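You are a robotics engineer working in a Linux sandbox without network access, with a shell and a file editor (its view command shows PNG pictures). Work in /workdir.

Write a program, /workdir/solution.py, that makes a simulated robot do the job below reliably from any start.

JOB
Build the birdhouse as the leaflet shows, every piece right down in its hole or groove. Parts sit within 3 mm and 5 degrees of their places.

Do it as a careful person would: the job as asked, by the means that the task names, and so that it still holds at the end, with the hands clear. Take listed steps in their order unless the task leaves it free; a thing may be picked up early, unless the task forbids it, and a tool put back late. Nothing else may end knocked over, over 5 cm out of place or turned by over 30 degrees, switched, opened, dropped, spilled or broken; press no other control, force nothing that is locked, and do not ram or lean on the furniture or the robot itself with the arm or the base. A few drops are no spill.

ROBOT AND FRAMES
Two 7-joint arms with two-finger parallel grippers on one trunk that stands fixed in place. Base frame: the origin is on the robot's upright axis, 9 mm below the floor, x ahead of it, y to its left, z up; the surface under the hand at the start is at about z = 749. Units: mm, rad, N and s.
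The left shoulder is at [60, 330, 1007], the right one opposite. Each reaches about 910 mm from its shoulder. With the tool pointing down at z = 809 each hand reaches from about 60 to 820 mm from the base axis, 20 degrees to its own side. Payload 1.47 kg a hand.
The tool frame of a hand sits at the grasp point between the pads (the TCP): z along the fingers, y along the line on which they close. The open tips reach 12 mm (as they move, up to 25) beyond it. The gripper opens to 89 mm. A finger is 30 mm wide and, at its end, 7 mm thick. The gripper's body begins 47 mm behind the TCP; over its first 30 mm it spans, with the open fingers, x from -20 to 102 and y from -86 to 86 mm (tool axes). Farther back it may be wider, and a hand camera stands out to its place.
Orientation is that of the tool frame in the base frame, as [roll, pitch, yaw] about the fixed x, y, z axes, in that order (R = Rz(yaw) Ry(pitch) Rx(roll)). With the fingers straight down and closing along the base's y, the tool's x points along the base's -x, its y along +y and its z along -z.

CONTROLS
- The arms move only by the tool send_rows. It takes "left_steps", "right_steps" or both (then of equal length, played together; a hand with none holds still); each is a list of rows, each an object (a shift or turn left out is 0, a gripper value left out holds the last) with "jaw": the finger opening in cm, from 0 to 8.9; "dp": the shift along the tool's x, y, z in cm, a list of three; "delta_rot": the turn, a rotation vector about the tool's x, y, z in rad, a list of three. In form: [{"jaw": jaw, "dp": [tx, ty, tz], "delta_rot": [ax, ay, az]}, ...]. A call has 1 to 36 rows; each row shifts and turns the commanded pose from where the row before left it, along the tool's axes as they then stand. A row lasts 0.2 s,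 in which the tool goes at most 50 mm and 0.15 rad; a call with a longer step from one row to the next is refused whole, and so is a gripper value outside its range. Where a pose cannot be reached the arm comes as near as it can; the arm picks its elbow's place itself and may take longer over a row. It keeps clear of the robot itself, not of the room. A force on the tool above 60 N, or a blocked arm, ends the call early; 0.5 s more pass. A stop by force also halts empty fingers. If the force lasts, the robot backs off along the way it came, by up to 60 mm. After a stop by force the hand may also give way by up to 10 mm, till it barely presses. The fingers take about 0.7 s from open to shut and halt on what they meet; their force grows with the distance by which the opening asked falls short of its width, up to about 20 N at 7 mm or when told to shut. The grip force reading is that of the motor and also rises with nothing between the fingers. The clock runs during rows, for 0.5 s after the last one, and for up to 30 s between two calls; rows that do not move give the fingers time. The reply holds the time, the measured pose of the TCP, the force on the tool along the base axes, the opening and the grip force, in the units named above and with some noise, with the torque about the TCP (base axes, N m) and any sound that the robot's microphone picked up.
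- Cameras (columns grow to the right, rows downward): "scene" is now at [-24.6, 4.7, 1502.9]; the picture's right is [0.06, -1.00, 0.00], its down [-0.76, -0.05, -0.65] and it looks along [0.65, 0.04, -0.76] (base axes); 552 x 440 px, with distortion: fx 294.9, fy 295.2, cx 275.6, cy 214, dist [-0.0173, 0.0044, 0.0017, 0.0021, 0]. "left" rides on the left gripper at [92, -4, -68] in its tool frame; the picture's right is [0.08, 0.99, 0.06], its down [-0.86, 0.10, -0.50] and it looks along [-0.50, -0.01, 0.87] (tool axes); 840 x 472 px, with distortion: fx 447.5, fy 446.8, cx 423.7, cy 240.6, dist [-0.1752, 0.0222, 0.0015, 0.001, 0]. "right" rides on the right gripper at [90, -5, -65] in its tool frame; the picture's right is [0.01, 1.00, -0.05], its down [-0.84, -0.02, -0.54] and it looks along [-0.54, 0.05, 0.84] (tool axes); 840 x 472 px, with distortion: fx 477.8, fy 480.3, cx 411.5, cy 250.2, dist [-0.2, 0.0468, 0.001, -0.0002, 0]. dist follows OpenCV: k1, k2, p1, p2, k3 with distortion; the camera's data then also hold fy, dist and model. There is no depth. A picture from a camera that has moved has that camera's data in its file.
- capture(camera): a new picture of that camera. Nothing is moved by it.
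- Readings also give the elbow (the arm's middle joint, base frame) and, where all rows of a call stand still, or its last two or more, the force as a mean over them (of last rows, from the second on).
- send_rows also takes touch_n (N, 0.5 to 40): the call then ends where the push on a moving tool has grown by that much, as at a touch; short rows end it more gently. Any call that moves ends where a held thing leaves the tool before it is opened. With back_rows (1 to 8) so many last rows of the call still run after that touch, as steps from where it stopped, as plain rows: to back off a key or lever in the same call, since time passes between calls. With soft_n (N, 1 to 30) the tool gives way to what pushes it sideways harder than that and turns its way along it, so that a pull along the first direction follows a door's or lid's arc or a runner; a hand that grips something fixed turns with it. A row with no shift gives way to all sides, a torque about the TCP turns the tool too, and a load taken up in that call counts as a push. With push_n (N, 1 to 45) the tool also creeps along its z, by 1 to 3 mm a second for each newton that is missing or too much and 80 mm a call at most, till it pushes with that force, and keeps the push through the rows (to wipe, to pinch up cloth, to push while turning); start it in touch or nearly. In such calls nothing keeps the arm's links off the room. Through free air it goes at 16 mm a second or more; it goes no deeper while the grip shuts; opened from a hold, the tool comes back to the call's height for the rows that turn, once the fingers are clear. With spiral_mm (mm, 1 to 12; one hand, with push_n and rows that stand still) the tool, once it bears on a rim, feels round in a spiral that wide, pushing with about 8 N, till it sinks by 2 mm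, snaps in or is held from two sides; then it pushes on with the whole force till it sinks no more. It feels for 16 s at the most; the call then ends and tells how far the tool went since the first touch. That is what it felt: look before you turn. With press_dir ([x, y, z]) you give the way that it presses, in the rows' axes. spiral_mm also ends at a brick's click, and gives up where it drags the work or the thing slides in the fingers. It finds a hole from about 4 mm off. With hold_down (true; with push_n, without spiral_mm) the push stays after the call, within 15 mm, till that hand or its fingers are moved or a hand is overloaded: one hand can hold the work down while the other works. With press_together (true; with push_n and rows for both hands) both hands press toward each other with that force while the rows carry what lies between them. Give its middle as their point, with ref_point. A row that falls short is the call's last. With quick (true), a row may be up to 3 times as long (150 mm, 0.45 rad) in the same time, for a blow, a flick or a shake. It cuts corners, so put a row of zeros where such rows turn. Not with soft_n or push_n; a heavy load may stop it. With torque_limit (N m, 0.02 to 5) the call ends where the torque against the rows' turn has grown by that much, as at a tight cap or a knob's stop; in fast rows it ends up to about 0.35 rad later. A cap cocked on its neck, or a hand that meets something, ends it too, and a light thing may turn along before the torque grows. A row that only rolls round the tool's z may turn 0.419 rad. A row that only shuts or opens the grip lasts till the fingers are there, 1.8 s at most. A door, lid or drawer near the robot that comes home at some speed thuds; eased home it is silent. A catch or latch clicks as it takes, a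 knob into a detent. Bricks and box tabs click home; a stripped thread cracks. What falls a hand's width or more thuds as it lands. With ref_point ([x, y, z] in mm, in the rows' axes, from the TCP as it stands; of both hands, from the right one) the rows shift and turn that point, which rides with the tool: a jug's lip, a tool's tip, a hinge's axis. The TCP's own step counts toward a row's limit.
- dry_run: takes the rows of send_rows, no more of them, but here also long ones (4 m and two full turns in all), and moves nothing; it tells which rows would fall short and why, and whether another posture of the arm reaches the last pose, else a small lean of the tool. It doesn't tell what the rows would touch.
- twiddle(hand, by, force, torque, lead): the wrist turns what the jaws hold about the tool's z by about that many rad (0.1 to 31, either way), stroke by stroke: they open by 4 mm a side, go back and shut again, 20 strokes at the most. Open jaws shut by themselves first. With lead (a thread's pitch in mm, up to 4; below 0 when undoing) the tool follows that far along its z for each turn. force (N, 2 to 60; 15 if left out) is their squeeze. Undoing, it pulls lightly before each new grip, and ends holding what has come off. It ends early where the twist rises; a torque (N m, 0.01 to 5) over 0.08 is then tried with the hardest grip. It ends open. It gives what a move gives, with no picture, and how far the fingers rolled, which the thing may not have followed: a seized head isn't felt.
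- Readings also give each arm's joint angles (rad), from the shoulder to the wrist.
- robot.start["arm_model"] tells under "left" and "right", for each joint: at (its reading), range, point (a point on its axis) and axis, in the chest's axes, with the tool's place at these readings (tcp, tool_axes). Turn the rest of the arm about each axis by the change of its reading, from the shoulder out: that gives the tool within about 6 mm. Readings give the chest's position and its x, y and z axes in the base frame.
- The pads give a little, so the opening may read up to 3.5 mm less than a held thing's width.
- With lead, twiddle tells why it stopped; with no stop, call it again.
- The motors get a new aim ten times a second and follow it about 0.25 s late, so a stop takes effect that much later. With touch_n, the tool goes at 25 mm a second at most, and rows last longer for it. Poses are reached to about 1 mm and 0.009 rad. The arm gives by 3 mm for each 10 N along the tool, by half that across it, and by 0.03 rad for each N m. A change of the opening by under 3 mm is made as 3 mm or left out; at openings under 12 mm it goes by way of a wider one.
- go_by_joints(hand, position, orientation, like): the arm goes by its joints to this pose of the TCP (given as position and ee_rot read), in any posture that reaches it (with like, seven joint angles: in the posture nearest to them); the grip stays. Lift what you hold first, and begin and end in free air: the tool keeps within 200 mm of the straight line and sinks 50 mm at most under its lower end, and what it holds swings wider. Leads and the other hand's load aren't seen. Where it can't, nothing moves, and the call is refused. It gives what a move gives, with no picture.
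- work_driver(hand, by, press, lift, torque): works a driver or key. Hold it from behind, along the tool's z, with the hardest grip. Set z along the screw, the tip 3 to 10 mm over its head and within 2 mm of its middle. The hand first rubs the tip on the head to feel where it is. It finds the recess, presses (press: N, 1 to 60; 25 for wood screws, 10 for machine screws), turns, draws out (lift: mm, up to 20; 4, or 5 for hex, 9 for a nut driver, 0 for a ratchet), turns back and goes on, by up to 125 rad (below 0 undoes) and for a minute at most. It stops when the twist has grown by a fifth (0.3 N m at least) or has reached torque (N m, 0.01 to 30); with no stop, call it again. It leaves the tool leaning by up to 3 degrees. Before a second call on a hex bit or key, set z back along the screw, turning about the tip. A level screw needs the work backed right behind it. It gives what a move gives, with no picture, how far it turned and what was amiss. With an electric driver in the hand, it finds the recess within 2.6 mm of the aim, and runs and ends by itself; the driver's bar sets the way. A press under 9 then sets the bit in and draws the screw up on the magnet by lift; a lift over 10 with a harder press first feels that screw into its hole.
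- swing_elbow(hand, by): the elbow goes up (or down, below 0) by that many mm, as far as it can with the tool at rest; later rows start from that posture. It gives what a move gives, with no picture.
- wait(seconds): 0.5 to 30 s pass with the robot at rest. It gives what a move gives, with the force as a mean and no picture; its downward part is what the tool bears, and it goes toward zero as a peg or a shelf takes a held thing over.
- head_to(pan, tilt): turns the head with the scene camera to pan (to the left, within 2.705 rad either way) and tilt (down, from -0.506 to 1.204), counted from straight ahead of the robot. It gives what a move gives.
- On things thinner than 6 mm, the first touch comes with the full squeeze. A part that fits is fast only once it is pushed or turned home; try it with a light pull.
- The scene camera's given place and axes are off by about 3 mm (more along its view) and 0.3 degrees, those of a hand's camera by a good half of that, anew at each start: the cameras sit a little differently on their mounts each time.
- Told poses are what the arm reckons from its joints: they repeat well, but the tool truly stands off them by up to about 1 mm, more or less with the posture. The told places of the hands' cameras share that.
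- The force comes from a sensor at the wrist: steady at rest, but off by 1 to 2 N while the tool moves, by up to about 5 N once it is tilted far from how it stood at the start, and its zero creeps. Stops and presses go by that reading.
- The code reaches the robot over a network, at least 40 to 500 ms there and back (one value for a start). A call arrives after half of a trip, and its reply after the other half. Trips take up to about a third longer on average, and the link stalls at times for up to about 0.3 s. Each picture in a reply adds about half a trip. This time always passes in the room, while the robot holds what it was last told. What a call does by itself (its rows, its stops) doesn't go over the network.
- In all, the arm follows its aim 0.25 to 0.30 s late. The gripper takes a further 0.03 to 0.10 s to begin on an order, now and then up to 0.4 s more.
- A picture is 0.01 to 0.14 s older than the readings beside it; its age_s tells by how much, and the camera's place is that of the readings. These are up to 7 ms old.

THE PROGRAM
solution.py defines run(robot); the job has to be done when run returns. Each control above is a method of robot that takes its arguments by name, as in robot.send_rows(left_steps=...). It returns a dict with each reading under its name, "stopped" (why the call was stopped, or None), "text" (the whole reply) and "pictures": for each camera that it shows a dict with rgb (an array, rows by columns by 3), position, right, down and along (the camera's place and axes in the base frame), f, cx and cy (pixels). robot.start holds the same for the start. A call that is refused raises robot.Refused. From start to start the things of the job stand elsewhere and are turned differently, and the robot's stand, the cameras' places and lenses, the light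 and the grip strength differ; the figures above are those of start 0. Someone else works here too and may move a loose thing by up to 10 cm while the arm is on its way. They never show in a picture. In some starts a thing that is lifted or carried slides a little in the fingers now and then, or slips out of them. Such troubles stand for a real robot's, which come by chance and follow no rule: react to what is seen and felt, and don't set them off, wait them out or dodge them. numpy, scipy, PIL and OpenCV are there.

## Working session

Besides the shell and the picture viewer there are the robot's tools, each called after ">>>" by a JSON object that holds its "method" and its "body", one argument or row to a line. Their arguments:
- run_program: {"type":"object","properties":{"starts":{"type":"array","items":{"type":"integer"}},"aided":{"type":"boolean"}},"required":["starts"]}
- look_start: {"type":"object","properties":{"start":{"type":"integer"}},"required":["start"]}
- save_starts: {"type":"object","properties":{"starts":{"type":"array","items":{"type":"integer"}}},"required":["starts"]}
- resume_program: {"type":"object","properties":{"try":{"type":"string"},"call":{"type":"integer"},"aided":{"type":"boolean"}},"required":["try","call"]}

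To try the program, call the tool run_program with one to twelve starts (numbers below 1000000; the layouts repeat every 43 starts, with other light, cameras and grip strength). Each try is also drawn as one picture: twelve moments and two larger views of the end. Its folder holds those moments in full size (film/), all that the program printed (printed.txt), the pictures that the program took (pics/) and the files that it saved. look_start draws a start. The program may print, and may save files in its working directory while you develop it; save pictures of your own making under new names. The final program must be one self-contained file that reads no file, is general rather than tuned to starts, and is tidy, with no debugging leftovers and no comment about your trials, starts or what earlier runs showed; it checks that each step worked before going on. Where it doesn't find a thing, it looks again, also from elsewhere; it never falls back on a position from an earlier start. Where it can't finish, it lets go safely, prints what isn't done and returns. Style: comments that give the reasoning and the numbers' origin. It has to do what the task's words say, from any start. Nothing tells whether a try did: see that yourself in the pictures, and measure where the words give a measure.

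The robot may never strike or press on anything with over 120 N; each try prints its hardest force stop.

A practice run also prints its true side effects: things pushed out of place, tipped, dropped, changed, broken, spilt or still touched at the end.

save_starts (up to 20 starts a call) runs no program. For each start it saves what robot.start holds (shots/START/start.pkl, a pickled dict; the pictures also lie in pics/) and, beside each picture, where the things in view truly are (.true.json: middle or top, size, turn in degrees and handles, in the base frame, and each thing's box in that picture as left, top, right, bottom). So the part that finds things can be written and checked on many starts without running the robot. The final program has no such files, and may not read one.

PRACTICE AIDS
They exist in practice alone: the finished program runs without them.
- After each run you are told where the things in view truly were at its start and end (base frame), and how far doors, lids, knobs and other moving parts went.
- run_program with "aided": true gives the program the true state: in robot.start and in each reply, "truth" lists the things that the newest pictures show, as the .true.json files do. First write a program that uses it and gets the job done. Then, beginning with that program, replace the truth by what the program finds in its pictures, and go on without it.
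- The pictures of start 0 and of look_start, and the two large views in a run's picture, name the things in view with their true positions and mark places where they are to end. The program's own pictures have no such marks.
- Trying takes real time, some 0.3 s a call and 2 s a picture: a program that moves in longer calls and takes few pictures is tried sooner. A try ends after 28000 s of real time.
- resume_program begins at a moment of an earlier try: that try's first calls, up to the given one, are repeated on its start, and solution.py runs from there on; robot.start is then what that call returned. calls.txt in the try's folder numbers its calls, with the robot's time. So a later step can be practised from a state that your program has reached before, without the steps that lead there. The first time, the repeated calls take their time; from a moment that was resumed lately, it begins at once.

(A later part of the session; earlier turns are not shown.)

```bash
cd /workdir/dev; cat src/65_strokes.py; cat src/10_frames.py
```

```text
# ----------------------------------------------------------------------------------------------
# Planning for a fallen piece that no grip suits: it is slid clear under the fingertips. A flat
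# wall is too wide for the jaws; it is slid up to a block's side and tipped up against it.
# ----------------------------------------------------------------------------------------------

# The tool's poses, the jaws' opening meanwhile, the pose in which the piece should end, and the
# stroke by which the other hand holds the block.
Stroke = namedtuple("Stroke", "hand tools opening outcome steady", defaults=(None, None))
NO_STROKE = (np.inf, None)
RUN_UP = 9  # mm between a wall and its block, and the finger and the wall, before the tipping
SQUEEZE = 2.2  # mm that the finger closes in on the wall: 8 N, which the arm's steps never undo


def height_map(things, points):
    """The height of the things over each of the points, or else its own."""
    flat = points.reshape(-1, 3)
    eye, heights = flat.mean(0) + 1e5 * Z, flat[:, 2].copy()
    for thing in things:
        near = norm((flat - thing.middle)[:, :2]) < thing.radius
        entries = thing.shape.entries(thing.local(eye), thing.local(flat[near])).min(1)
        heights[near] = np.maximum(heights[near], eye[2] - 1e5 * entries)
    return heights.reshape(points.shape[:-1])


def pressings(spot, heading, opening):
    """Tool poses with the fingertips on a spot: (cost, pose)."""
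    leans = [0 * Y] + [lean * axis for axis in ((Y,) if opening else (X, Y))
                       for lean in (0.3, -0.3, 0.6, -0.6)]
    for k, lean in itertools.product(range(8), leans):
        R = attitude(0 * Z, heading + k * np.pi / 4) @ rot(lean)
        corners = hand_shape(opening).corners @ R.T
        lowest = corners[corners[:, 2] < corners[:, 2].min() + 0.1].mean(0)
        yield 3 * norm(lean), pose(spot - lowest, R)


def best_stroke(scene, things, options):
    """Of the options, each a cost and a stroke, the one that the arm does best among the things."""
    arms = [t for t in things if t.kind in ("hand", "arm")]

    def closeness(stroke):
        bodies = [body for T in stroke.tools[:-1:2] + stroke.tools[-1:]
                  for body in arm_bodies(stroke.hand, shifted(T, 4 * Z), stroke.opening)]
        if any(body.gap(arm, 25) < 25 for body in bodies for arm in arms):
            return np.inf
        return crowding(scene, bodies, things, 3, 4)

    return next(cheapest([(cost + max(strain(s.hand, shifted(T, 20 * Z))
                                      for T in s.tools[:-1:5] + s.tools[-1:]), s)
                          for cost, s in options], closeness), NO_STROKE)


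class Slides:
    """A lattice of turns and shifts of a lying piece, with the cost of the best way to each."""
    # The fingertips can turn it only while it slides: by 0.01 rad for each mm.
    STEP, TURNS, SPAN = 8, 72, 36

    def __init__(self, scene, piece):
        self.scene, self.piece = scene, piece
        foot, half = np.r_[piece.middle[:2], scene.z], self.SPAN * self.STEP + 160
        grid = plane_grid(foot - half, foot + half, scene.z, 2)
        heights = np.where(scene.inland(grid) > -25, height_map(scene.besides([piece]), grid), 1e4)
        self.top = height_map([piece], grid[norm(grid - foot) < 8]).max()

        @lru_cache(None)
        def distances(z):
            inside, outside = (cv2.distanceTransform(side.astype(np.uint8), cv2.DIST_L2, 5)
                               for side in (heights > z, heights <= z))
            return 2 * (outside - inside)

        def room(offset, z):
            """At each shift, how far a point so far off the middle is from anything over z."""
            u, v = np.round(offset[:2] / 2).astype(int) + 80
            return distances(2 * round(z / 2))[u::4, v::4][:2 * self.SPAN + 1, :2 * self.SPAN + 1]

        rim = piece.world(piece.shape.edge_samples()[0][::9])
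        turned = [(rim - foot) @ self.move((k, 0, 0))[:3, :3].T for k in range(self.TURNS)]
        self.room, self.room_below = (
            np.array([np.min([room(p, scene.z + 3 + aloft * max(p[2], 0)) for p in points], 0)
                      for points in turned]) for aloft in (1, 0))
        self.room_above = room(0 * Z, self.top + 45)  # where the gripper's body begins
        toll = 0.3 * np.exp(-np.maximum(self.room, -20) / 2) + np.exp(2 - self.room_above / 10)
        turn, i, j = np.mgrid[-1:2, -1:2, -1:2]
        self.steps = np.where(i | j, 0.05 * np.hypot(i, j) + 0.03 * np.abs(turn), 1e9)
        self.costs, before = np.full(toll.shape, 1e9), None
        self.costs[0, self.SPAN, self.SPAN] = 0
        toll[:, 0] = toll[:, :, 0] = 1e9  # only the turns go round
        toll[toll > 100] = 1e9
        while not np.array_equal(self.costs, before):
            before = self.costs
            nearest = ndimage.grey_erosion(before, structure=-self.steps, mode="wrap")
            self.costs = np.minimum(before, nearest + toll)
        self.costs[self.costs >= 1e9] = np.inf

    def move(self, node):
        shift = self.STEP * (np.array(node[1:]) - self.SPAN)
        turned = level(*self.piece.middle + np.r_[shift, 0], 2 * np.pi * node[0] / self.TURNS)
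        return turned @ pose(-self.piece.middle)

    def node(self, middle, turn):
        i, j = np.round((middle - self.piece.middle)[:2] / self.STEP).astype(int) + self.SPAN
        inside = 0 <= min(i, j) <= max(i, j) <= 2 * self.SPAN
        return (round(turn / (2 * np.pi) * self.TURNS) % self.TURNS, i * inside, j * inside)

    def stroke(self, node):
        """The best stroke toward a node. It ends early if the piece slides off something."""
        way = [node]
        while self.costs[way[-1]] > 0:
            around = (np.argwhere(self.steps) - 1 + way[-1]) % self.costs.shape
            way.append(tuple(around[(self.costs[tuple(around.T)] + self.steps.ravel()).argmin()]))
        way.reverse()
        if len(way) < 2 or min(self.room[n] for n in way) < min(self.room[way[0]], 0) - 2:
            return NO_STROKE
        piece, options = self.piece, []
        if self.room_below[way[0]] < -4:
            way = way[:1 + np.argmax([self.room_below[n] > 8 or n == node for n in way])]
        moves, spot = [self.move(n) for n in way], np.r_[piece.middle[:2], self.top]
        for opening in (50, 0):  # set apart, the fingertips turn it better
            for cost, T in pressings(spot, azimuth(piece.T[:3, 2]), opening):
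                both = spot + np.outer((-1, 1), T[:3, 1]) * (opening / 2 + 8)
                if not opening or np.abs(piece.distance(both)).max() < 5:
                    options += [(cost + (not opening), Stroke(hand, [M @ T for M in moves], opening,
                                                              moves[-1] @ piece.T)) for hand in SIDE]
        return best_stroke(self.scene, self.scene.besides([piece]), options)

    def into_the_open(self):
        """The best stroke to a place where a hand has more room."""
        free = np.minimum(self.room_below, self.room_above - 50)
        shifts = self.STEP * (np.moveaxis(np.indices(free.shape[1:]), 0, -1) - self.SPAN)
        far = np.min([norm(shifts + (self.piece.middle - shoulder(hand))[:2]) for hand in SIDE], 0)
        costs = self.costs + 60 / np.clip(free, 0.1, 40) + np.exp((far - 680) / 50)
        costs[(free < 2) | (norm(shifts) < 20)] = np.inf
        options = []
        for _ in range(12):
            node = np.unravel_index(costs.argmin(), costs.shape)
            options.append((costs[node], node))
            costs[:, norm(shifts - shifts[node[1:]]) < 40] = np.inf
        for _, node in cheapest(options, lambda node: self.stroke(node)[0]):
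            return self.stroke(node)[1]
        return None


def hinges(block, z):
    """Frames along the foot of a block's sides, x pointing into it."""
    for k in range(4):
        depth, length = np.roll(block.scale * block.shape.high[:2], k)
        T = level(*block.T[:2, 3], z, azimuth(block.T[:3, 0]) + k * np.pi / 2)
        yield from (T @ pose((-depth, y, 0)) for y in np.arange(20 - length, length - 20, 12))


def tipping(scene, wall, block, hinge, edge):
    """The stroke that pushes a flat wall up to a hinge and tips it upright. edge is the direction,
    in the wall's frame, of the edge that it will stand on."""
    length, thickness = wall.scale * np.abs([edge, Y]) @ (wall.shape.high - wall.shape.low)
    up, others = np.sign(wall.T[2, 1]) * Y, scene.besides([wall])
    flat = (pose((-length / 2, 0, thickness / 2), np.array([edge, np.cross(up, edge), up]))
            @ pose(-wall.scale * wall.shape.middle))
    # Its foot backs away from the block by its thickness as it turns.
    moves = [hinge @ pose(-thickness * np.sin(a) * X, rot(a * Y))
             for a in np.linspace(0, np.pi / 2, 19)]
    if scene.clearance([wall.at(M @ flat) for M in moves[::3]], others, 0) < -1:
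        return NO_STROKE
    points = [apply(hinge, (-length - 3 * RUN_UP - 4, 0, 0.5))]
    points += [apply(M, (-length, 0, 0.5)) for M in moves]
    options = []
    for k, hand in itertools.product(range(4), SIDE):
        R = hinge[:3, :3] @ attitude(0 * Z, k * np.pi / 2)
        front = hinge[:3, :3] @ ((15, 7)[k % 2], 0, -finger_reach(0))
        options.append((1 - k % 2, Stroke(hand, [pose(p - front, R) for p in points], 0)))
    cost, stroke = best_stroke(scene, others, options)
    if not stroke:
        return NO_STROKE
    # The blocks slide at 2 N, so the other hand holds this one down, near the line of the push.
    options, inner = [], block.scale * (block.shape.high - (16, 16, 0))
    for y in (0, 35, -35, 70, -70):
        spot = apply(block.T, np.clip(apply(inv(block.T) @ hinge, (999, y, 999)), -inner, inner))
        options += [(cost + abs(y) / 35, Stroke(OTHER[stroke.hand], [T], 0))
                    for cost, T in pressings(spot, azimuth(hinge[:3, 0]), 0)]
    others += [body for T in stroke.tools[1::9] for body in arm_bodies(stroke.hand, T, 0)]
    more, steady = best_stroke(scene, others, options)
    return cost + more, stroke._replace(outcome=moves[-1] @ flat, steady=steady)


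def raising(slides):
    """The next stroke to stand a wall up: on its foot if it may be, else on a side."""
    scene, wall, options = slides.scene, slides.piece, []
    edges = [(0, -Z), (4, X), (4, -X)] + [(0, Z)] * (wall.kind == "plain wall")
    for block in map(scene.one, ("floor", "post rack", "wall rack")):
        for hinge, (cost, edge) in itertools.product(hinges(block, scene.z), edges):
            middle = apply(hinge, -(wall.scale * wall.shape.middle[2] + RUN_UP) * X + 3 * Z)
            turn = wrap(azimuth(hinge[:3, 0]) - azimuth(wall.T[:3, :3] @ edge))
            off = np.abs([*(middle - wall.middle) @ hinge[:3, :3], turn])
            node = None if (off < (RUN_UP + 1, 9, 3, 0.3)).all() else slides.node(middle, turn)
            options.append((cost + (3 + slides.costs[node] if node else 0),
                            (node, block, hinge, edge)))

    def strokes():
        for cost, (node, *how) in cheapest(options, lambda option: 0):
            more, stroke = tipping(scene, wall, *how)
            if node and more < np.inf:
                cost, (more, stroke) = cost + more, slides.stroke(node)
            if more < np.inf:
                yield cost + more, stroke

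    return min(itertools.islice(strokes(), 8), key=lambda option: option[0], default=NO_STROKE)[1]


import contextlib
import heapq
import itertools
from collections import Counter, namedtuple
from functools import lru_cache

import cv2
import numpy as np
from scipy import ndimage
from scipy.spatial import ConvexHull
from scipy.spatial.transform import Rotation

cv2.setNumThreads(1)

# ----------------------------------------------------------------------------------------------
# Poses: 4 x 4 matrices in the base frame, mm and rad
# ----------------------------------------------------------------------------------------------

X, Y, Z = np.eye(3)


def rot(vector):
    return cv2.Rodrigues(np.asarray(vector, float))[0]


def turn_between(a, b):
    """The shortest turn from one unit vector to another, as a rotation vector."""
    axis = np.cross(a, b)
    return np.arctan2(norm(axis), a @ b) * (unit(axis) if norm(axis) > 1e-8 else X)


def rotvec(R):
    return Rotation.from_matrix(R[:3, :3]).as_rotvec()


def pose(p=(0, 0, 0), R=None):
    T = np.eye(4)
    T[:3, 3] = p
    if R is not None:
        T[:3, :3] = R
    return T


def level(x, y, z, yaw=0.0):
    return pose((x, y, z), rot(yaw * Z))


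def inv(T):
    return pose(-T[:3, :3].T @ T[:3, 3], T[:3, :3].T)


def apply(T, points):
    return np.asarray(points, float) @ T[:3, :3].T + T[:3, 3]


def shifted(T, by):
    return pose(T[:3, 3] + by, T[:3, :3])


def norm(v):
    return np.linalg.norm(v, axis=-1)


def unit(v):
    return v / np.maximum(norm(v), 1e-9)[..., None]


def wrap(angle):
    return (angle + np.pi) % (2 * np.pi) - np.pi


def azimuth(v):
    return np.arctan2(v[1], v[0])


def corner_angle(a, b, opposite):
    return np.arccos(np.clip((a * a + b * b - opposite ** 2) / (2 * a * b), -1, 1))


def level_move(a, b):
    """The shift and the turn about z that best take the points a to the points b."""
    u, v = a - a.mean(0), b - b.mean(0)
    R = rot(np.arctan2(np.cross(u, v)[:, 2].sum(), (u * v)[:, :2].sum()) * Z)
    return pose((b.mean(0) - R @ a.mean(0)) * (1, 1, 0), R)


def tilt_of(T):
    return np.arccos(np.clip(T[2, 2], -1, 1))
```

```bash
cd /workdir/dev; cat src/20_shapes.py; cat tools.py ed.py r.sh t19.py e4.py resume_tail.py drop_tail.py mkres.py
```

```text
# ----------------------------------------------------------------------------------------------
# Shapes: unions of convex prisms, with flat marks for holes and windows
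# ----------------------------------------------------------------------------------------------

TABLE, WOOD, PINE, WHITE, CREAM, PINK, MINT, BLUE, YELLOW, RED, DARK = range(11)


def rectangle(width, depth, x=0.0, y=0.0):
    return np.array([(-1, -1), (1, -1), (1, 1), (-1, 1)]) * (width / 2, depth / 2) + (x, y)


def circle(diameter, x=0.0, y=0.0):
    """A 20-gon whose sides are on average as far out as the circle."""
    a = np.arange(20) * np.pi / 10
    return 0.504 * diameter * np.stack([np.cos(a), np.sin(a)], 1) + (x, y)


def in_plane(outline, at, axis=2):
    return np.insert(np.asarray(outline, float), axis, at, axis=1)


class Prism:
    """A convex outline drawn out along one axis; a round one may have its rims bevelled."""

    def __init__(self, outline, low, high, colour=DARK, axis=2, bevel=0.0):
        rings = [in_plane(outline, at, axis) for at in (low + bevel, high - bevel)]
        if bevel:
            inner = outline - bevel * unit(outline)
            rings = [in_plane(inner, low, axis), *rings, in_plane(inner, high, axis)]
        n = len(outline)
        self.colour = colour
        self.corners = np.vstack(rings)
        self.faces = [np.array([a[i - 1], a[i], b[i], b[i - 1]])
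                      for a, b in zip(rings, rings[1:]) for i in range(n)] + [rings[0], rings[-1]]
        first = np.array([f[:3] for f in self.faces])
        normals = unit(np.cross(first[:, 1] - first[:, 0], first[:, 2] - first[:, 1]))
        outward = ((first[:, 0] - self.corners.mean(0)) * normals).sum(1)
        self.normals = m = normals * np.sign(outward)[:, None]
        self.offsets = (m * first[:, 0]).sum(1)
        bands = [[m[-2]] * n, *m[:-2].reshape(-1, n, 3), [m[-1]] * n]
        self.edges = [(a[i - 1], a[i], below[i], above[i])
                      for a, below, above in zip(rings, bands, bands[1:]) for i in range(n)]
        self.edges += [(a[i - 1], b[i - 1], band[i - 1], band[i])
                       for a, b, band in zip(rings, rings[1:], bands[1:]) for i in range(n)]


def box(width, depth, low, high, colour=DARK, x=0.0, y=0.0):
    return Prism(rectangle(width, depth, x, y), low, high, colour)


class Mark:
    """A hole's mouth or a painted patch on a face that looks along +-axis."""

    def __init__(self, outline, at, colour=DARK, axis=2, side=1):
        self.corners = in_plane(outline, at, axis)
        self.normal = side * np.eye(3)[axis]
        self.colour = colour
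        self.slab = Prism(outline, at - 0.1, at + 0.1, colour, axis)


class Shape:
    EDGE_STEP = 1.0  # mm between the samples along an edge

    def __init__(self, prisms, marks=(), turns=1):
        self.prisms, self.marks = prisms, marks
        self.paint = prisms[0].colour
        self.turns = turns  # so many turns about z look alike
        self.normals = np.vstack([p.normals for p in prisms])
        self.offsets = np.concatenate([p.offsets for p in prisms])
        self.starts = np.cumsum([0] + [len(p.offsets) for p in prisms[:-1]])
        self.corners = np.vstack([p.corners for p in prisms])
        self.low, self.high = self.corners.min(0), self.corners.max(0)
        self.middle = (self.low + self.high) / 2
        self.radius = norm(self.corners - self.middle).max()

    def distance(self, points):
        """A lower bound of the distance to the surface; below 0 inside."""
        beyond = points @ self.normals.T - self.offsets
        return np.maximum.reduceat(beyond, self.starts, axis=1).min(1)

    def entries(self, eye, points, grow=0.0):
        """How far along each line from eye (0) to a point (1) it enters each prism, if at all."""
        if len(points) > 2000:  # in parts, to spare the memory
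            return np.vstack([self.entries(eye, part, grow) for part in np.array_split(points, 2)])
        along = (points - eye) @ self.normals.T
        along[np.abs(along) < 1e-9] = 1e-9
        t = (self.offsets + grow - self.normals @ eye) / along
        enter = np.maximum.reduceat(np.where(along < 0, t, 0), self.starts, axis=1)
        leave = np.minimum.reduceat(np.where(along > 0, t, 1), self.starts, axis=1)
        return np.where(enter < leave, enter, np.inf)

    @lru_cache(None)
    def edge_samples(self):
        """Points on the outer edges: place, direction and the normals of the two faces."""
        lines = [e for p in self.prisms for e in p.edges]
        lines += [(m.corners[i - 1], m.corners[i], m.normal, m.normal)
                  for m in self.marks for i in range(len(m.corners))]
        rows = []
        for a, b, n1, n2 in lines:
            count = max(1, round(norm(b - a) / self.EDGE_STEP))
            points = a + np.outer((np.arange(count) + 0.5) / count, b - a)
            rows.append(np.hstack([points, np.tile(np.r_[unit(b - a), n1, n2], (count, 1))]))
        p, d, n1, n2 = np.split(np.vstack(rows), 4, axis=1)
        # Where another prism adjoins either face, this is a seam and not an edge.
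        keep = norm(n1 - n2) < 1e-6
        keep |= ((self.distance(p + 0.3 * n1 - 0.1 * n2) > 0)
                 & (self.distance(p + 0.3 * n2 - 0.1 * n1) > 0))
        return p[keep], d[keep], n1[keep], n2[keep]

    @lru_cache(None)
    def surface_samples(self, count):
        """About count points spread over the outside: place, normal, colour, area of each."""
        fans = [(f[0], f[i - 1], f[i], n, p.colour) for p in self.prisms
                for f, n in zip(p.faces, p.normals) for i in range(2, len(f))]
        a, b, c, normals, colours = (np.array(column) for column in zip(*fans))
        areas = np.cumsum(norm(np.cross(b - a, c - a)) / 2)
        k = np.arange(count) + 0.5
        i = np.searchsorted(areas, k / count * areas[-1])
        uv = np.outer(k, (0.754878, 0.569840)) % 1  # the evenly spread R2 sequence
        uv = np.where(uv.sum(1, keepdims=True) > 1, 1 - uv, uv)
        points = a[i] + uv[:, :1] * (b - a)[i] + uv[:, 1:] * (c - a)[i]
        normals, colours = normals[i], colours[i]
        for m in self.marks:
            colours[(points @ m.slab.normals.T < m.slab.offsets).all(1)] = m.colour
        keep = self.distance(points + 0.2 * normals) > 0
        return points[keep], normals[keep], colours[keep], areas[-1] / count

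    @lru_cache(None)
    def rests(self):
        """The poses in which it can rest on the plane z = 0, the upright one first."""
        centre = self.surface_samples(400)[0].mean(0)
        planes = ConvexHull(self.corners).equations
        found = {}
        for plane in sorted(planes, key=lambda plane: plane[2]):
            foot = centre - (plane[:3] @ centre + plane[3]) * plane[:3]
            if (planes[:, :3] @ foot + planes[:, 3]).max() < 0.01:
                found.setdefault((round(plane[2], 1), round(plane[3])),
                                 pose(-plane[3] * Z, rot(turn_between(plane[:3], -Z))))
        return list(found.values())


# The kit at scale 1, as measured in rectified close-ups; all pieces share one scale, which is
# measured at each start. Each piece's origin is the middle of its foot. The floor's y axis
# points to the back of the house.
FLOOR_TOP, RACK_TOP, HOLE_DEPTH = 22, 24, 14
HOUSE_Y, POST_AT = 26, 55
POST_HOLES = [(i * POST_AT, HOUSE_Y + j * POST_AT) for j in (1, -1) for i in (1, -1)]
PERCH_HOLE, DOOR_HOLE = (0, -62), 62
FENCE_SLOTS = [(50, -87), (-50, -87)]
RACK_PERCH, RACK_CHIMNEY = (-24, -40), (26, -40)
WALLS = ["plain wall", "window wall", "window wall", "door wall"]
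# For each piece that has one: its rack, how deep it stands in it, and where.
RACKS = {"post": ("post rack", 13, [(x, 45) for x in (-99, -33, 33, 99)]),
         "fence": ("post rack", HOLE_DEPTH, [(-90, -40), (90, -40)]),
         "perch": ("post rack", HOLE_DEPTH, [RACK_PERCH]),
         "chimney": ("post rack", 12, [RACK_CHIMNEY]),
         **{kind: ("wall rack", HOLE_DEPTH, [(x, y) for x in (-64, 64) for y in (-45, 45)])
            for kind in WALLS}}
QUARTERS = list(itertools.product((1, -1), repeat=2))


def wall_shape(colour, patches):
    marks = [Mark(outline, 3 * side, paint, 1, side) for outline, paint in patches
             for side in (1, -1)]
    return Shape([box(95, 6, 0, 98.6, colour)], marks, 2)


def fence_shape():
    picket = np.array([(-6, 18), (6, 18), (6, 47), (0, 53), (-6, 47)])
    pickets = [Prism(picket + (x, 0), -4, 4, WHITE, 1) for x in (-24, -8, 8, 24)]
    return Shape([box(60, 8, 0, 18, WHITE), box(56, 4, 33, 39, WHITE)] + pickets, turns=2)


def roof_shape():
    slope = np.array([(80, 0), (80, 9), (10.5, 65), (5, 60)])
    gable = [(-70, 0), (70, 0), (70, 8), (5, 59), (-5, 59), (-70, 8)]
    return Shape([box(22, 166, 61, 88, BLUE), Prism(slope, -83, 83, BLUE, 1),
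                  Prism(slope * (-1, 1), -83, 83, BLUE, 1), Prism(gable, -72, 72, CREAM, 1)],
                 [Mark(rectangle(11, 11), 88)], 2)


SHAPES = {
    "floor": Shape(
        [box(190, 208, 0, FLOOR_TOP, WOOD)],
        [Mark(rectangle(15, 15, *at), FLOOR_TOP) for at in POST_HOLES]
        + [Mark(rectangle(61, 9, *at), FLOOR_TOP) for at in FENCE_SLOTS]
        + [Mark(circle(10.7, *PERCH_HOLE), FLOOR_TOP)]),
    "post rack": Shape(
        [box(260, 136, 0, RACK_TOP, WOOD)],
        [Mark(circle(10, *RACK_PERCH), RACK_TOP),
         Mark(rectangle(10, 10, *RACK_CHIMNEY), RACK_TOP)]),
    "wall rack": Shape([box(250, 120, 0, RACK_TOP, WOOD)], turns=2),
    "post": Shape(
        [box(14, 14, 0, 113, WHITE), Prism(circle(8), 113, 120.4, PINE)]
        + [box(8.4, 8.4, 13, 113, WHITE, 7.8 * i, 7.8 * j) for i, j in QUARTERS], turns=4),
    "plain wall": wall_shape(MINT, []),
    "window wall": wall_shape(CREAM, [(rectangle(57, 39, 0, 57), BLUE)]),
    "door wall": wall_shape(PINK, [(circle(32, 0, DOOR_HOLE), DARK)]),
    "perch": Shape([Prism(circle(28), 44, 56, YELLOW, bevel=1.2),
                    Prism(circle(10), 0, 46, PINE, bevel=0.8)], turns=20),
    "fence": fence_shape(),
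    "ceiling": Shape(
        [box(140, 140, 0, 9, PINE), box(29.5, 29.5, 9, 33, PINE)],
        [Mark(circle(9, i * POST_AT, j * POST_AT), 9) for i, j in QUARTERS], 4),
    "roof": roof_shape(),
    "chimney": Shape(
        [box(22, 22, 12, 41, RED), box(25.7, 25.7, 41, 45, RED), box(10, 10, 0, 12, PINE)],
        [Mark(circle(12), 45)], 4),
    "leaflet": Shape([Prism([(-95, 0), (95, 0), (42, 265)], -210, 210, WHITE, 0)]),
}


class Thing:
    """A shape at a pose and a scale."""

    def __init__(self, kind, T, scale=1.0, shape=None):
        self.kind, self.T, self.scale = kind, T, scale
        self.shape = shape or SHAPES[kind]

    def at(self, T):
        return Thing(self.kind, T, self.scale, self.shape)

    def world(self, points):
        return apply(self.T, self.scale * np.asarray(points))

    def local(self, points):
        return (points - self.T[:3, 3]) @ self.T[:3, :3] / self.scale

    def seat(self, x, y, z, yaw=0.0):
        return self.T @ level(*self.scale * np.array([x, y, z]), yaw)

    def distance(self, points):
        return self.scale * self.shape.distance(self.local(points))

    @property
    def middle(self):
        return self.world(self.shape.middle)

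    @property
    def radius(self):
        return self.scale * self.shape.radius

    @property
    def corners(self):
        return self.world(self.shape.corners)

    def gap(self, other, enough):
        """The distance to another thing, up to enough. The nearest points lie on an edge."""
        least = enough
        if (other.distance(self.middle[None])[0] < self.radius + enough
                and self.distance(other.middle[None])[0] < other.radius + enough):
            for a, b in ((self, other), (other, self)):
                points = b.local(a.world(a.shape.edge_samples()[0][::3]))
                outside = np.maximum(b.shape.low - points, points - b.shape.high).max(1)
                near = points[b.scale * outside < least]
                least = b.scale * b.shape.distance(near).min(initial=least / b.scale)
        return least


def finger_reach(opening):
    """How far the tips stand beyond the TCP: they swing on 55 mm links (12 open, 25 at most)."""
    return np.sqrt(55 ** 2 - (opening / 2 - 9) ** 2) - 30


@lru_cache(None)
def hand_shape(opening):
    """The gripper in its tool frame, as outlined in the other hand's pictures."""
    g, tip = opening / 2, finger_reach(opening)
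    prisms = [Prism([(-21, -47), (21, -47), (38, -150), (-38, -150)], -52, 52, axis=1)]
    knuckle = np.array([(g + 3, tip - 38), (g + 18, tip - 38), (min(g + 50, 86), tip - 66),
                        (min(g + 50, 86), tip - 85), (40, -95), (5, -47)])
    for side in (1, -1):
        prisms += [box(31, 6.5, tip - 42, tip, y=side * (g + 3.25)),
                   box(17, 13, tip - 42, tip - 5, y=side * (g + 6.5)),
                   Prism(knuckle * (side, 1), -15, 15, axis=0)]
    return Shape(prisms)


@lru_cache(None)
def bulk_shape(opening):
    """The gripper with its camera, the plug on its back and the wrist, for keeping clear."""
    return Shape(hand_shape(opening).prisms + [
        box(100, 60, -150, -52, x=70), box(30, 50, -150, -80, x=-43), box(90, 90, -300, -150)])


FOREARM = Shape([box(100, 120, -50, 390)])  # from the wrist's centre along z to the elbow


import os
os.environ['OMP_NUM_THREADS']='1';os.environ['OPENBLAS_NUM_THREADS']='1'
from common import *
from sol import *
import sol,time
np.set_printoptions(suppress=True,precision=2,linewidth=200)
KIND={'pink door wall':'door wall','red chimney':'chimney','yellow perch':'perch','birdhouse floor':'floor','post block':'post rack','picket fence':'fence','green plain wall':'plain wall','cream window wall':'window wall','blue roof':'roof','wall block':'wall rack','pine ceiling board':'ceiling','grooved corner post':'post'}
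def tool_of(r,h): return pose(r[h+'_position'],Rotation.from_euler('xyz',r[h+'_ee_rot']).as_matrix())
def load_views(s):
    V=[];D=survey(s)
    for d in D:
        r=d['read'];hands=[Thing('hand',tool_of(r,h),shape=hand_shape(round(r[h+'_opening']))) for h in('left','right')]
        v=View(d['pic'],d['cam'],np.eye(4),tool_of(r,d['cam']) if d['cam']!='scene' else None,hands);v.tag=d['tag'];V.append(v)
    return V
def true_things(s):
    T={(t['name'],tuple(t['centre'])):t for t in truth(s%43)}
    try: T.update({(t['name'],tuple(t['centre'])):t for d in survey(s) for t in d['truth']})
    except IndexError: pass
    out=[]
    T=[t for t in T.values() if t["name"] in KIND]
    num=sum(np.dot(t['size'][:2],(SHAPES[KIND[t['name']]].high-SHAPES[KIND[t['name']]].low)[:2]) for t in T if 'block' not in t['name']);den=sum(((SHAPES[KIND[t['name']]].high-SHAPES[KIND[t['name']]].low)[:2]**2).sum() for t in T if 'block' not in t['name'])
    sc=num/den
    for t in T:
        th=Thing(KIND[t['name']],level(*t['centre'][:2],t['foot_top_z'][0],np.radians(t['yaw'])),sc);th.lying=t['tilt']>20;th.centre=np.array(t['centre'])
        if not any(o.kind==th.kind and norm(o.middle-th.middle)<5 for o in out): out.append(th)
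    ks=[t.kind for t in out];z=min(t.T[2,3] for t in out)
    if 'post rack' not in ks:
        a=np.mean([t.middle for t in out if t.kind=='post'],0);b=np.mean([t.middle for t in out if t.kind=='fence'],0);c=b+(a-b)*40/85
        out.append(Thing('post rack',level(c[0],c[1],z,azimuth(a-b)-np.pi/2),sc))
    if 'wall rack' not in ks:
        W=[t for t in out if t.kind in WALLS];c=np.mean([t.middle for t in W],0)
        out.append(Thing('wall rack',level(c[0],c[1],z,azimuth(W[0].T[:3,0])),sc))
    return out
def overlay(v,things,others=(),zoom=1,crop=None,pad=25):
    im=np.clip(v.rgb,0,255).astype(np.uint8)
    E=measure_edges(things,[v],list(things)+list(others),3,3)
    x0=y0=0
    if crop is not None:
        P=np.vstack([v.project(t.corners)[0] for t in crop]);x0,y0=np.clip(P.min(0)-pad,0,v.size-20).astype(int);x1,y1=np.clip(P.max(0)+pad,20,v.size).astype(int);im=im[y0:y1,x0:x1]
        if zoom>10: zoom=min(zoom/im.shape[0],zoom/im.shape[1])
    im=cv2.resize(im,None,fx=zoom,fy=zoom,interpolation=cv2.INTER_CUBIC if zoom>1 else cv2.INTER_AREA)
    for e in E:
        for p,s in zip(e.pixels,e.support()):
            q=((p-(x0,y0)+.5)*zoom-.5).round().astype(int)
            if 0<=q[0]<im.shape[1]-1 and 0<=q[1]<im.shape[0]-1: im[q[1]:q[1]+2,q[0]:q[0]+2]=(0,255,255) if s>.4 else (255,0,255)
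    return im
def true_scene(s):
    S=Scene();TT=true_things(s);S.scale=TT[0].scale;S.z=min(t.T[2,3] for t in TT);S.table=Thing('table',level(700,0,0),1,Shape([box(800,1600,0,S.z)]))
    for kind in('floor','post rack','wall rack','roof','ceiling','perch','chimney'):
        c=[t for t in TT if t.kind==kind]
        if not c: continue
        g=carried(S.kit(kind),c[0].T)
        if getattr(c[0],"lying",0):
            r=S.rests(g[0])[1];g[0].T=level(*c[0].centre[:2],0,azimuth(c[0].T[:3,0]))@r
        S.things+=g
        for t in g[1:]:
            S.base[t]=g[0]
            if kind=='wall rack':
                q=min(TT,key=lambda q:norm(q.middle-t.middle));t.kind=q.kind if q.kind in WALLS and norm(q.middle-t.middle)<8 else None
        if kind=='wall rack':
            left=list(WALLS)
            for t in g[1:]:
                if t.kind: left.remove(t.kind)
            for t in g[1:]: t.kind=t.kind or left.pop();t.shape=SHAPES[t.kind]
    for k in('perch','chimney'):
        if S.one(k).T[2,3]>S.z+6 and tilt_of(S.one(k).T)<.2: S.base[S.one(k)]=S.one('post rack')
    for t in truth(s):
        if 'leaflet' in t['name']: S.things.append(Thing('leaflet',level(*t['centre'][:2],S.z,np.radians(t['yaw'])),t['size'][0]/420));break
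    return S
class Rec:
    def __init__(self,s,run=None):
        self.dir=sorted(glob.glob(f'/workdir/runs/{run or "*"}_start{s}/rec.pkl'))[-1][:-8];self.__dict__.update(pickle.load(open(self.dir+'/rec.pkl','rb')));self.log=open(self.dir+'/log.txt').read().split('\n')
    def pic(self,n): return {**self.pics[n],'rgb':cv2.imdecode(self.pics[n]['rgb'],1)}
    def state(self,i,first=False):
        d=self.snaps[i]
        def un(x): return Thing(*x[:3],None if x[3] is None else FOREARM if x[3][0]=='forearm' else (hand_shape if x[3][0]=='hand' else bulk_shape)(x[3][1]))
        S=Scene();S.z,S.scale,S.tints=d['z'],d['scale'],d['tints'];S.table=Thing('table',d['table'][0],1,Shape([box(*2*d['table'][1][:2],S.z-1,S.z)]))
        S.things=[un(x) for x in d['things']];S.base={S.things[a]:S.things[b] for a,b in d['base'].items()};V=[]
        for n,c,T,tool,h,T0 in d['views']:
            v=View(self.pic(n),c,np.eye(4),tool,[un(x) for x in h]);v.T=T0 if first else T;V.append(v)
        return S,V
    def show(self,idx,kind=None,size=520,cols=None,pad=60):
        ims=[]
        for i in idx:
            S,V=self.state(i);crop=None
            if kind: crop=[min(S.all(kind),key=lambda t:norm(t.middle-V[0].tool[:3,3]))]
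            ims+=[overlay(v,S.things,zoom=size if crop else size/v.size[0],crop=crop,pad=pad) for v in V]
        grid(ims,cols or min(len(ims),4 if kind else 3))
class Fake:
    "kinematic stand-in that shows the nearest survey picture; for catching coding errors only"
    class Refused(Exception): pass
    def __init__(self,s):
        self.start=start(s);self.T={h:tool_of(self.start,h) for h in SIDE};self.o={h:89 for h in SIDE};self.D=survey(s);self.t=0
    def read(self):
        r={'stopped':None,'text':'','time':self.t}
        for h in SIDE: r.update({h+'_position':self.T[h][:3,3],h+'_ee_rot':Rotation.from_matrix(self.T[h][:3,:3]).as_euler('xyz'),h+'_opening':self.o[h],h+'_contact_force':[0,0,0],h+'_joint angles':[0,0,.4,0,0,0,0]})
        return r
    def send_rows(self,**k):
        for h in SIDE:
            for r in k.get(h+'_steps',[]):
                assert norm(np.array(r.get('dp',[0])))<=5 and norm(np.array(r.get('delta_rot',[0])))<=.15
                self.T[h]=self.T[h]@pose(np.array(r.get('dp',[0,0,0]))*10,rot(r.get('delta_rot',[0,0,0])));self.t+=.2
                if 'jaw' in r: self.o[h]=r['jaw']*10 or self.o[h]-OPEN_TO_TAKE
        self.t+=.8;return self.read()
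    def dry_run(self,**k): return {'text':''}
    def head_to(self,**k): return self.read()
    def go_by_joints(self,hand,position,orientation,like): self.T[hand]=pose(position,Rotation.from_euler('xyz',orientation).as_matrix());return self.read()
    def capture(self,camera): return {'pictures':{camera:min((d['pic'] for d in self.D if d['cam']==camera),key=lambda p:camera!='scene' and norm(p['position']-apply(self.T[camera],(90,0,-68))))}}
def show(items,size=440,pad=50,cols=4):
    ims=[]
    for s,i,k in items:
        S,V=(s if isinstance(s,Rec) else Rec(s)).state(i);c=[min(S.all(k),key=lambda t:min(norm(t.middle-v.tool[:3,3]) for v in V if v.tool is not None))] if k else None
        ims+=[overlay(v,S.things,zoom=size if k else size/v.size[0],crop=c,pad=pad) for v in V]
    grid(ims,cols)
def survey_views(r,count=None):
    "the views of a recorded run's survey, as the rig made them"
    class R: start=r.start
    rig=Rig(R);V=[]
    for name,k,o,l in r.calls:
        if name=='capture':
            R.capture=lambda camera:{'pictures':{camera:r.pic(o['pictures'][camera])}}
            V.append(rig.look(k['camera']))
            if len(V)==count: break
        elif not isinstance(o,str) and 'left_position' in o: rig.reading=o
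    return V
def survey_state(s,n=9):
    r=Rec(s);V=survey_views(r,n);S=Scene();S.find_table(V);S.z,S.scale,th,Ts=pickle.load(open(f'/tmp/sv{s}.pkl','rb'));S.things=[Thing(*x) for x in th]
    for v,T in zip(V,Ts): v.T=T
    return S,V
def sub(f,a,b):
    import glob
    f=glob.glob('/workdir/dev/src/%s*'%f)[0];s=open(f).read();assert s.count(a)==1,(f,a,s.count(a));open(f,'w').write(s.replace(a,b))
def between(f,a,b,new):
    "replace from the start of a up to (not including) b"
    import glob
    f=glob.glob('/workdir/dev/src/%s*'%f)[0];s=open(f).read();assert s.count(a)==1,(f,a,s.count(a));i=s.index(a);j=s.index(b,i) if b else len(s);open(f,'w').write(s[:i]+new+s[j:])
#!/bin/bash
# run python from stdin with the tools loaded
cd /workdir/dev; python -c "
from tools import *
import sys
exec(sys.stdin.read())"
# recovery planning on recorded falls
from tools import *
import sys
cases=pickle.load(open('falls016.pkl','rb'));recs={}
def case(i):
    run,s,sn,ix=cases[i]
    if s not in recs: recs.clear();recs[s]=Rec(s,run)
    r=recs[s];d=r.snaps[sn];vs,d['views']=d['views'],[];S,_=r.state(sn);d['views']=vs;p=S.things[ix]
    S.things=[t for t in S.things if t is p or t in S.base or t.kind not in WALLS+['fence']]
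    return S,p
if __name__=='__main__':
  for i in (1,6,7,8,12,18,19,23,24,25,33,34,38,39):
    S,p=case(i);t=time.time();out=[]
    for _ in range(5):
        sl=Slides(S,p);st=raising(sl);tag='to' 
        if not st: st=sl.into_the_open();tag='open'
        if not st: out.append('NONE');break
        out.append(('TIP %d'%round(st.outcome[2,2]) if st.steady else tag,st.hand,len(st.tools),st.opening));p.T=st.outcome
        if st.steady: break
        n=p.T[:3,1]*np.sign(p.T[2,1]);c=p.middle;p.T=pose((*c[:2],S.z+3*S.scale),rot(turn_between(n,Z)))@pose(-c)@p.T
    print(i,out,p.middle,round(time.time()-t))
def _b(self):
    self.survey()
    kind = "window wall"
    self.persist(lambda: self.put_in(kind, STEPS[kind][1][0]), STEPS[kind][1][0])
Builder.build = _b
ROUNDS = 5
# practice only: take the builder's state over from an earlier try
_survey = Builder.survey
def _resume(self):
    o = self.robot.start
    if o["time"] < 1: return _survey(self)
    R = pickle.load(open("/workdir/dev/resume.pkl", "rb"))
    key = min(R, key=lambda k: abs(R[k]["time"] - o["time"]) + 10 * norm(R[k]["at"] - np.r_[o["left_position"], o["right_position"], o["left_joint angles"]]))
    r = R[key]; d = r["snap"]; S = self.scene; debug("RESUMED", key, o["time"], r["time"])
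    S.z, S.scale, S.tints = d["z"], d["scale"], d["tints"]; S.table = Thing("table", d["table"][0], 1, Shape([box(*2 * d["table"][1][:2], S.z - 1, S.z)]))
    S.things = [Thing(*x[:3]) for x in d["things"]]; S.base = {S.things[a]: S.things[b] for a, b in d["base"].items()}
    self.rig.mounts.update(r["mounts"]); self.rig.lenses = r["lenses"]; F = S.one("floor")
    for t in S.group(F)[1:]:
        self.seats[t] = inv(F.T) @ min((like for p in STEPS[t.kind][1] for like in likenesses(t, F.seat(*p))), key=lambda T: norm(t.at(T).corners - t.corners).max())
    S.things = [t for t in S.things if t in S.base or t.corners[:, 2].min() < S.z + 60]
    self.resumed = True
Builder.survey = _resume
# practice only: let go of pieces in mid-carry, to exercise the recovery
DROP = {"plain wall": 1, "window wall": 1, "door wall": 1, "fence": 1, "perch": 1}
_B = {}
_binit = Builder.__init__
def _bi(self, robot):
    _binit(self, robot); _B.update(b=self, rng=np.random.default_rng(int(robot.start["pictures"]["left"]["f"] * 10)), done=set(), armed=False)
Builder.__init__ = _bi
_insert = Builder.insert
def _ins(self, stand):
    _B["armed"] = self.load not in _B["done"] and _B["rng"].random() < DROP.get(self.load.kind, 0)
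    _B["done"].add(self.load)
    return _insert(self, stand)
Builder.insert = _ins
_travel = Builder.travel
def _tr(self, hand, end):
    if not (_B["armed"] and self.loaded(hand)): return _travel(self, hand, end)
    _B["armed"] = False
    lack, across, down = self.route(hand, end)
    if lack > 15: return _travel(self, hand, end)
    rows = rows_through(self.rig.tool(hand), across, 45) + [{}]
    k = _B["rng"].integers(0, len(rows)); rows[k]["jaw"] = min(8.9, (self.rig.opening(hand) + 8) / 10)
    debug("   DROP", self.load.kind, k, len(rows))
    self.rig.send(hand, rows[:k + 2]); self.rig.jaws(hand, 0); self.mind_load()
    return _travel(self, hand, end)
Builder.travel = _tr
_persist = Builder.persist
def _ps(self, *a):
    try: _persist(self, *a)
    except Stuck as e:
        debug("   SKIP", e); snap("skip", self.scene, [])
        if self.load or "post" in str(e): raise
Builder.persist = _ps
# mkres.py run:start:snap ... -> resume.pkl with the builder's state just after that snapshot; prints the call numbers
from tools import *
import sys
R=pickle.load(open('resume.pkl','rb')) if os.path.exists('resume.pkl') else {}
for a in sys.argv[1:]:
    run,s,sn=a.split(':');sn=int(sn);r=Rec(s,run)
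    n=[i for i,l in enumerate(r.log) if '#%d'%sn in l.split()][0]
    k=[i for i,c in enumerate(r.calls) if c[3]<=n and c[0] in('send_rows','go_by_joints') and not isinstance(c[2],str)][-1];o=r.calls[k][2]
    mounts,lenses={},{}
    for d in r.snaps[:sn+1][::-1]+r.snaps[sn+1:]:
        for num,c,T,tool,h,T0 in d['views']:
            if c not in mounts:
                if d['tag']=='survey': T0=T
                v=View(r.pic(num),c,np.eye(4));mounts[c]=inv(v.told)@T0
                if tool is not None: lenses[c]=inv(tool)@T0
    lines=open(r.dir+'/calls.txt').readlines();num=int(lines[k-len(r.calls)].split()[0])
    R[a]=dict(time=o['time'],at=np.r_[o['left_position'],o['right_position'],o['left_joint angles']],snap=r.snaps[sn],mounts=mounts,lenses=lenses)
    print(a,'try',r.dir.split('/')[-1],'call',num,lines[k-len(r.calls)].strip(),o['time'])
pickle.dump(R,open('resume.pkl','wb'))
```

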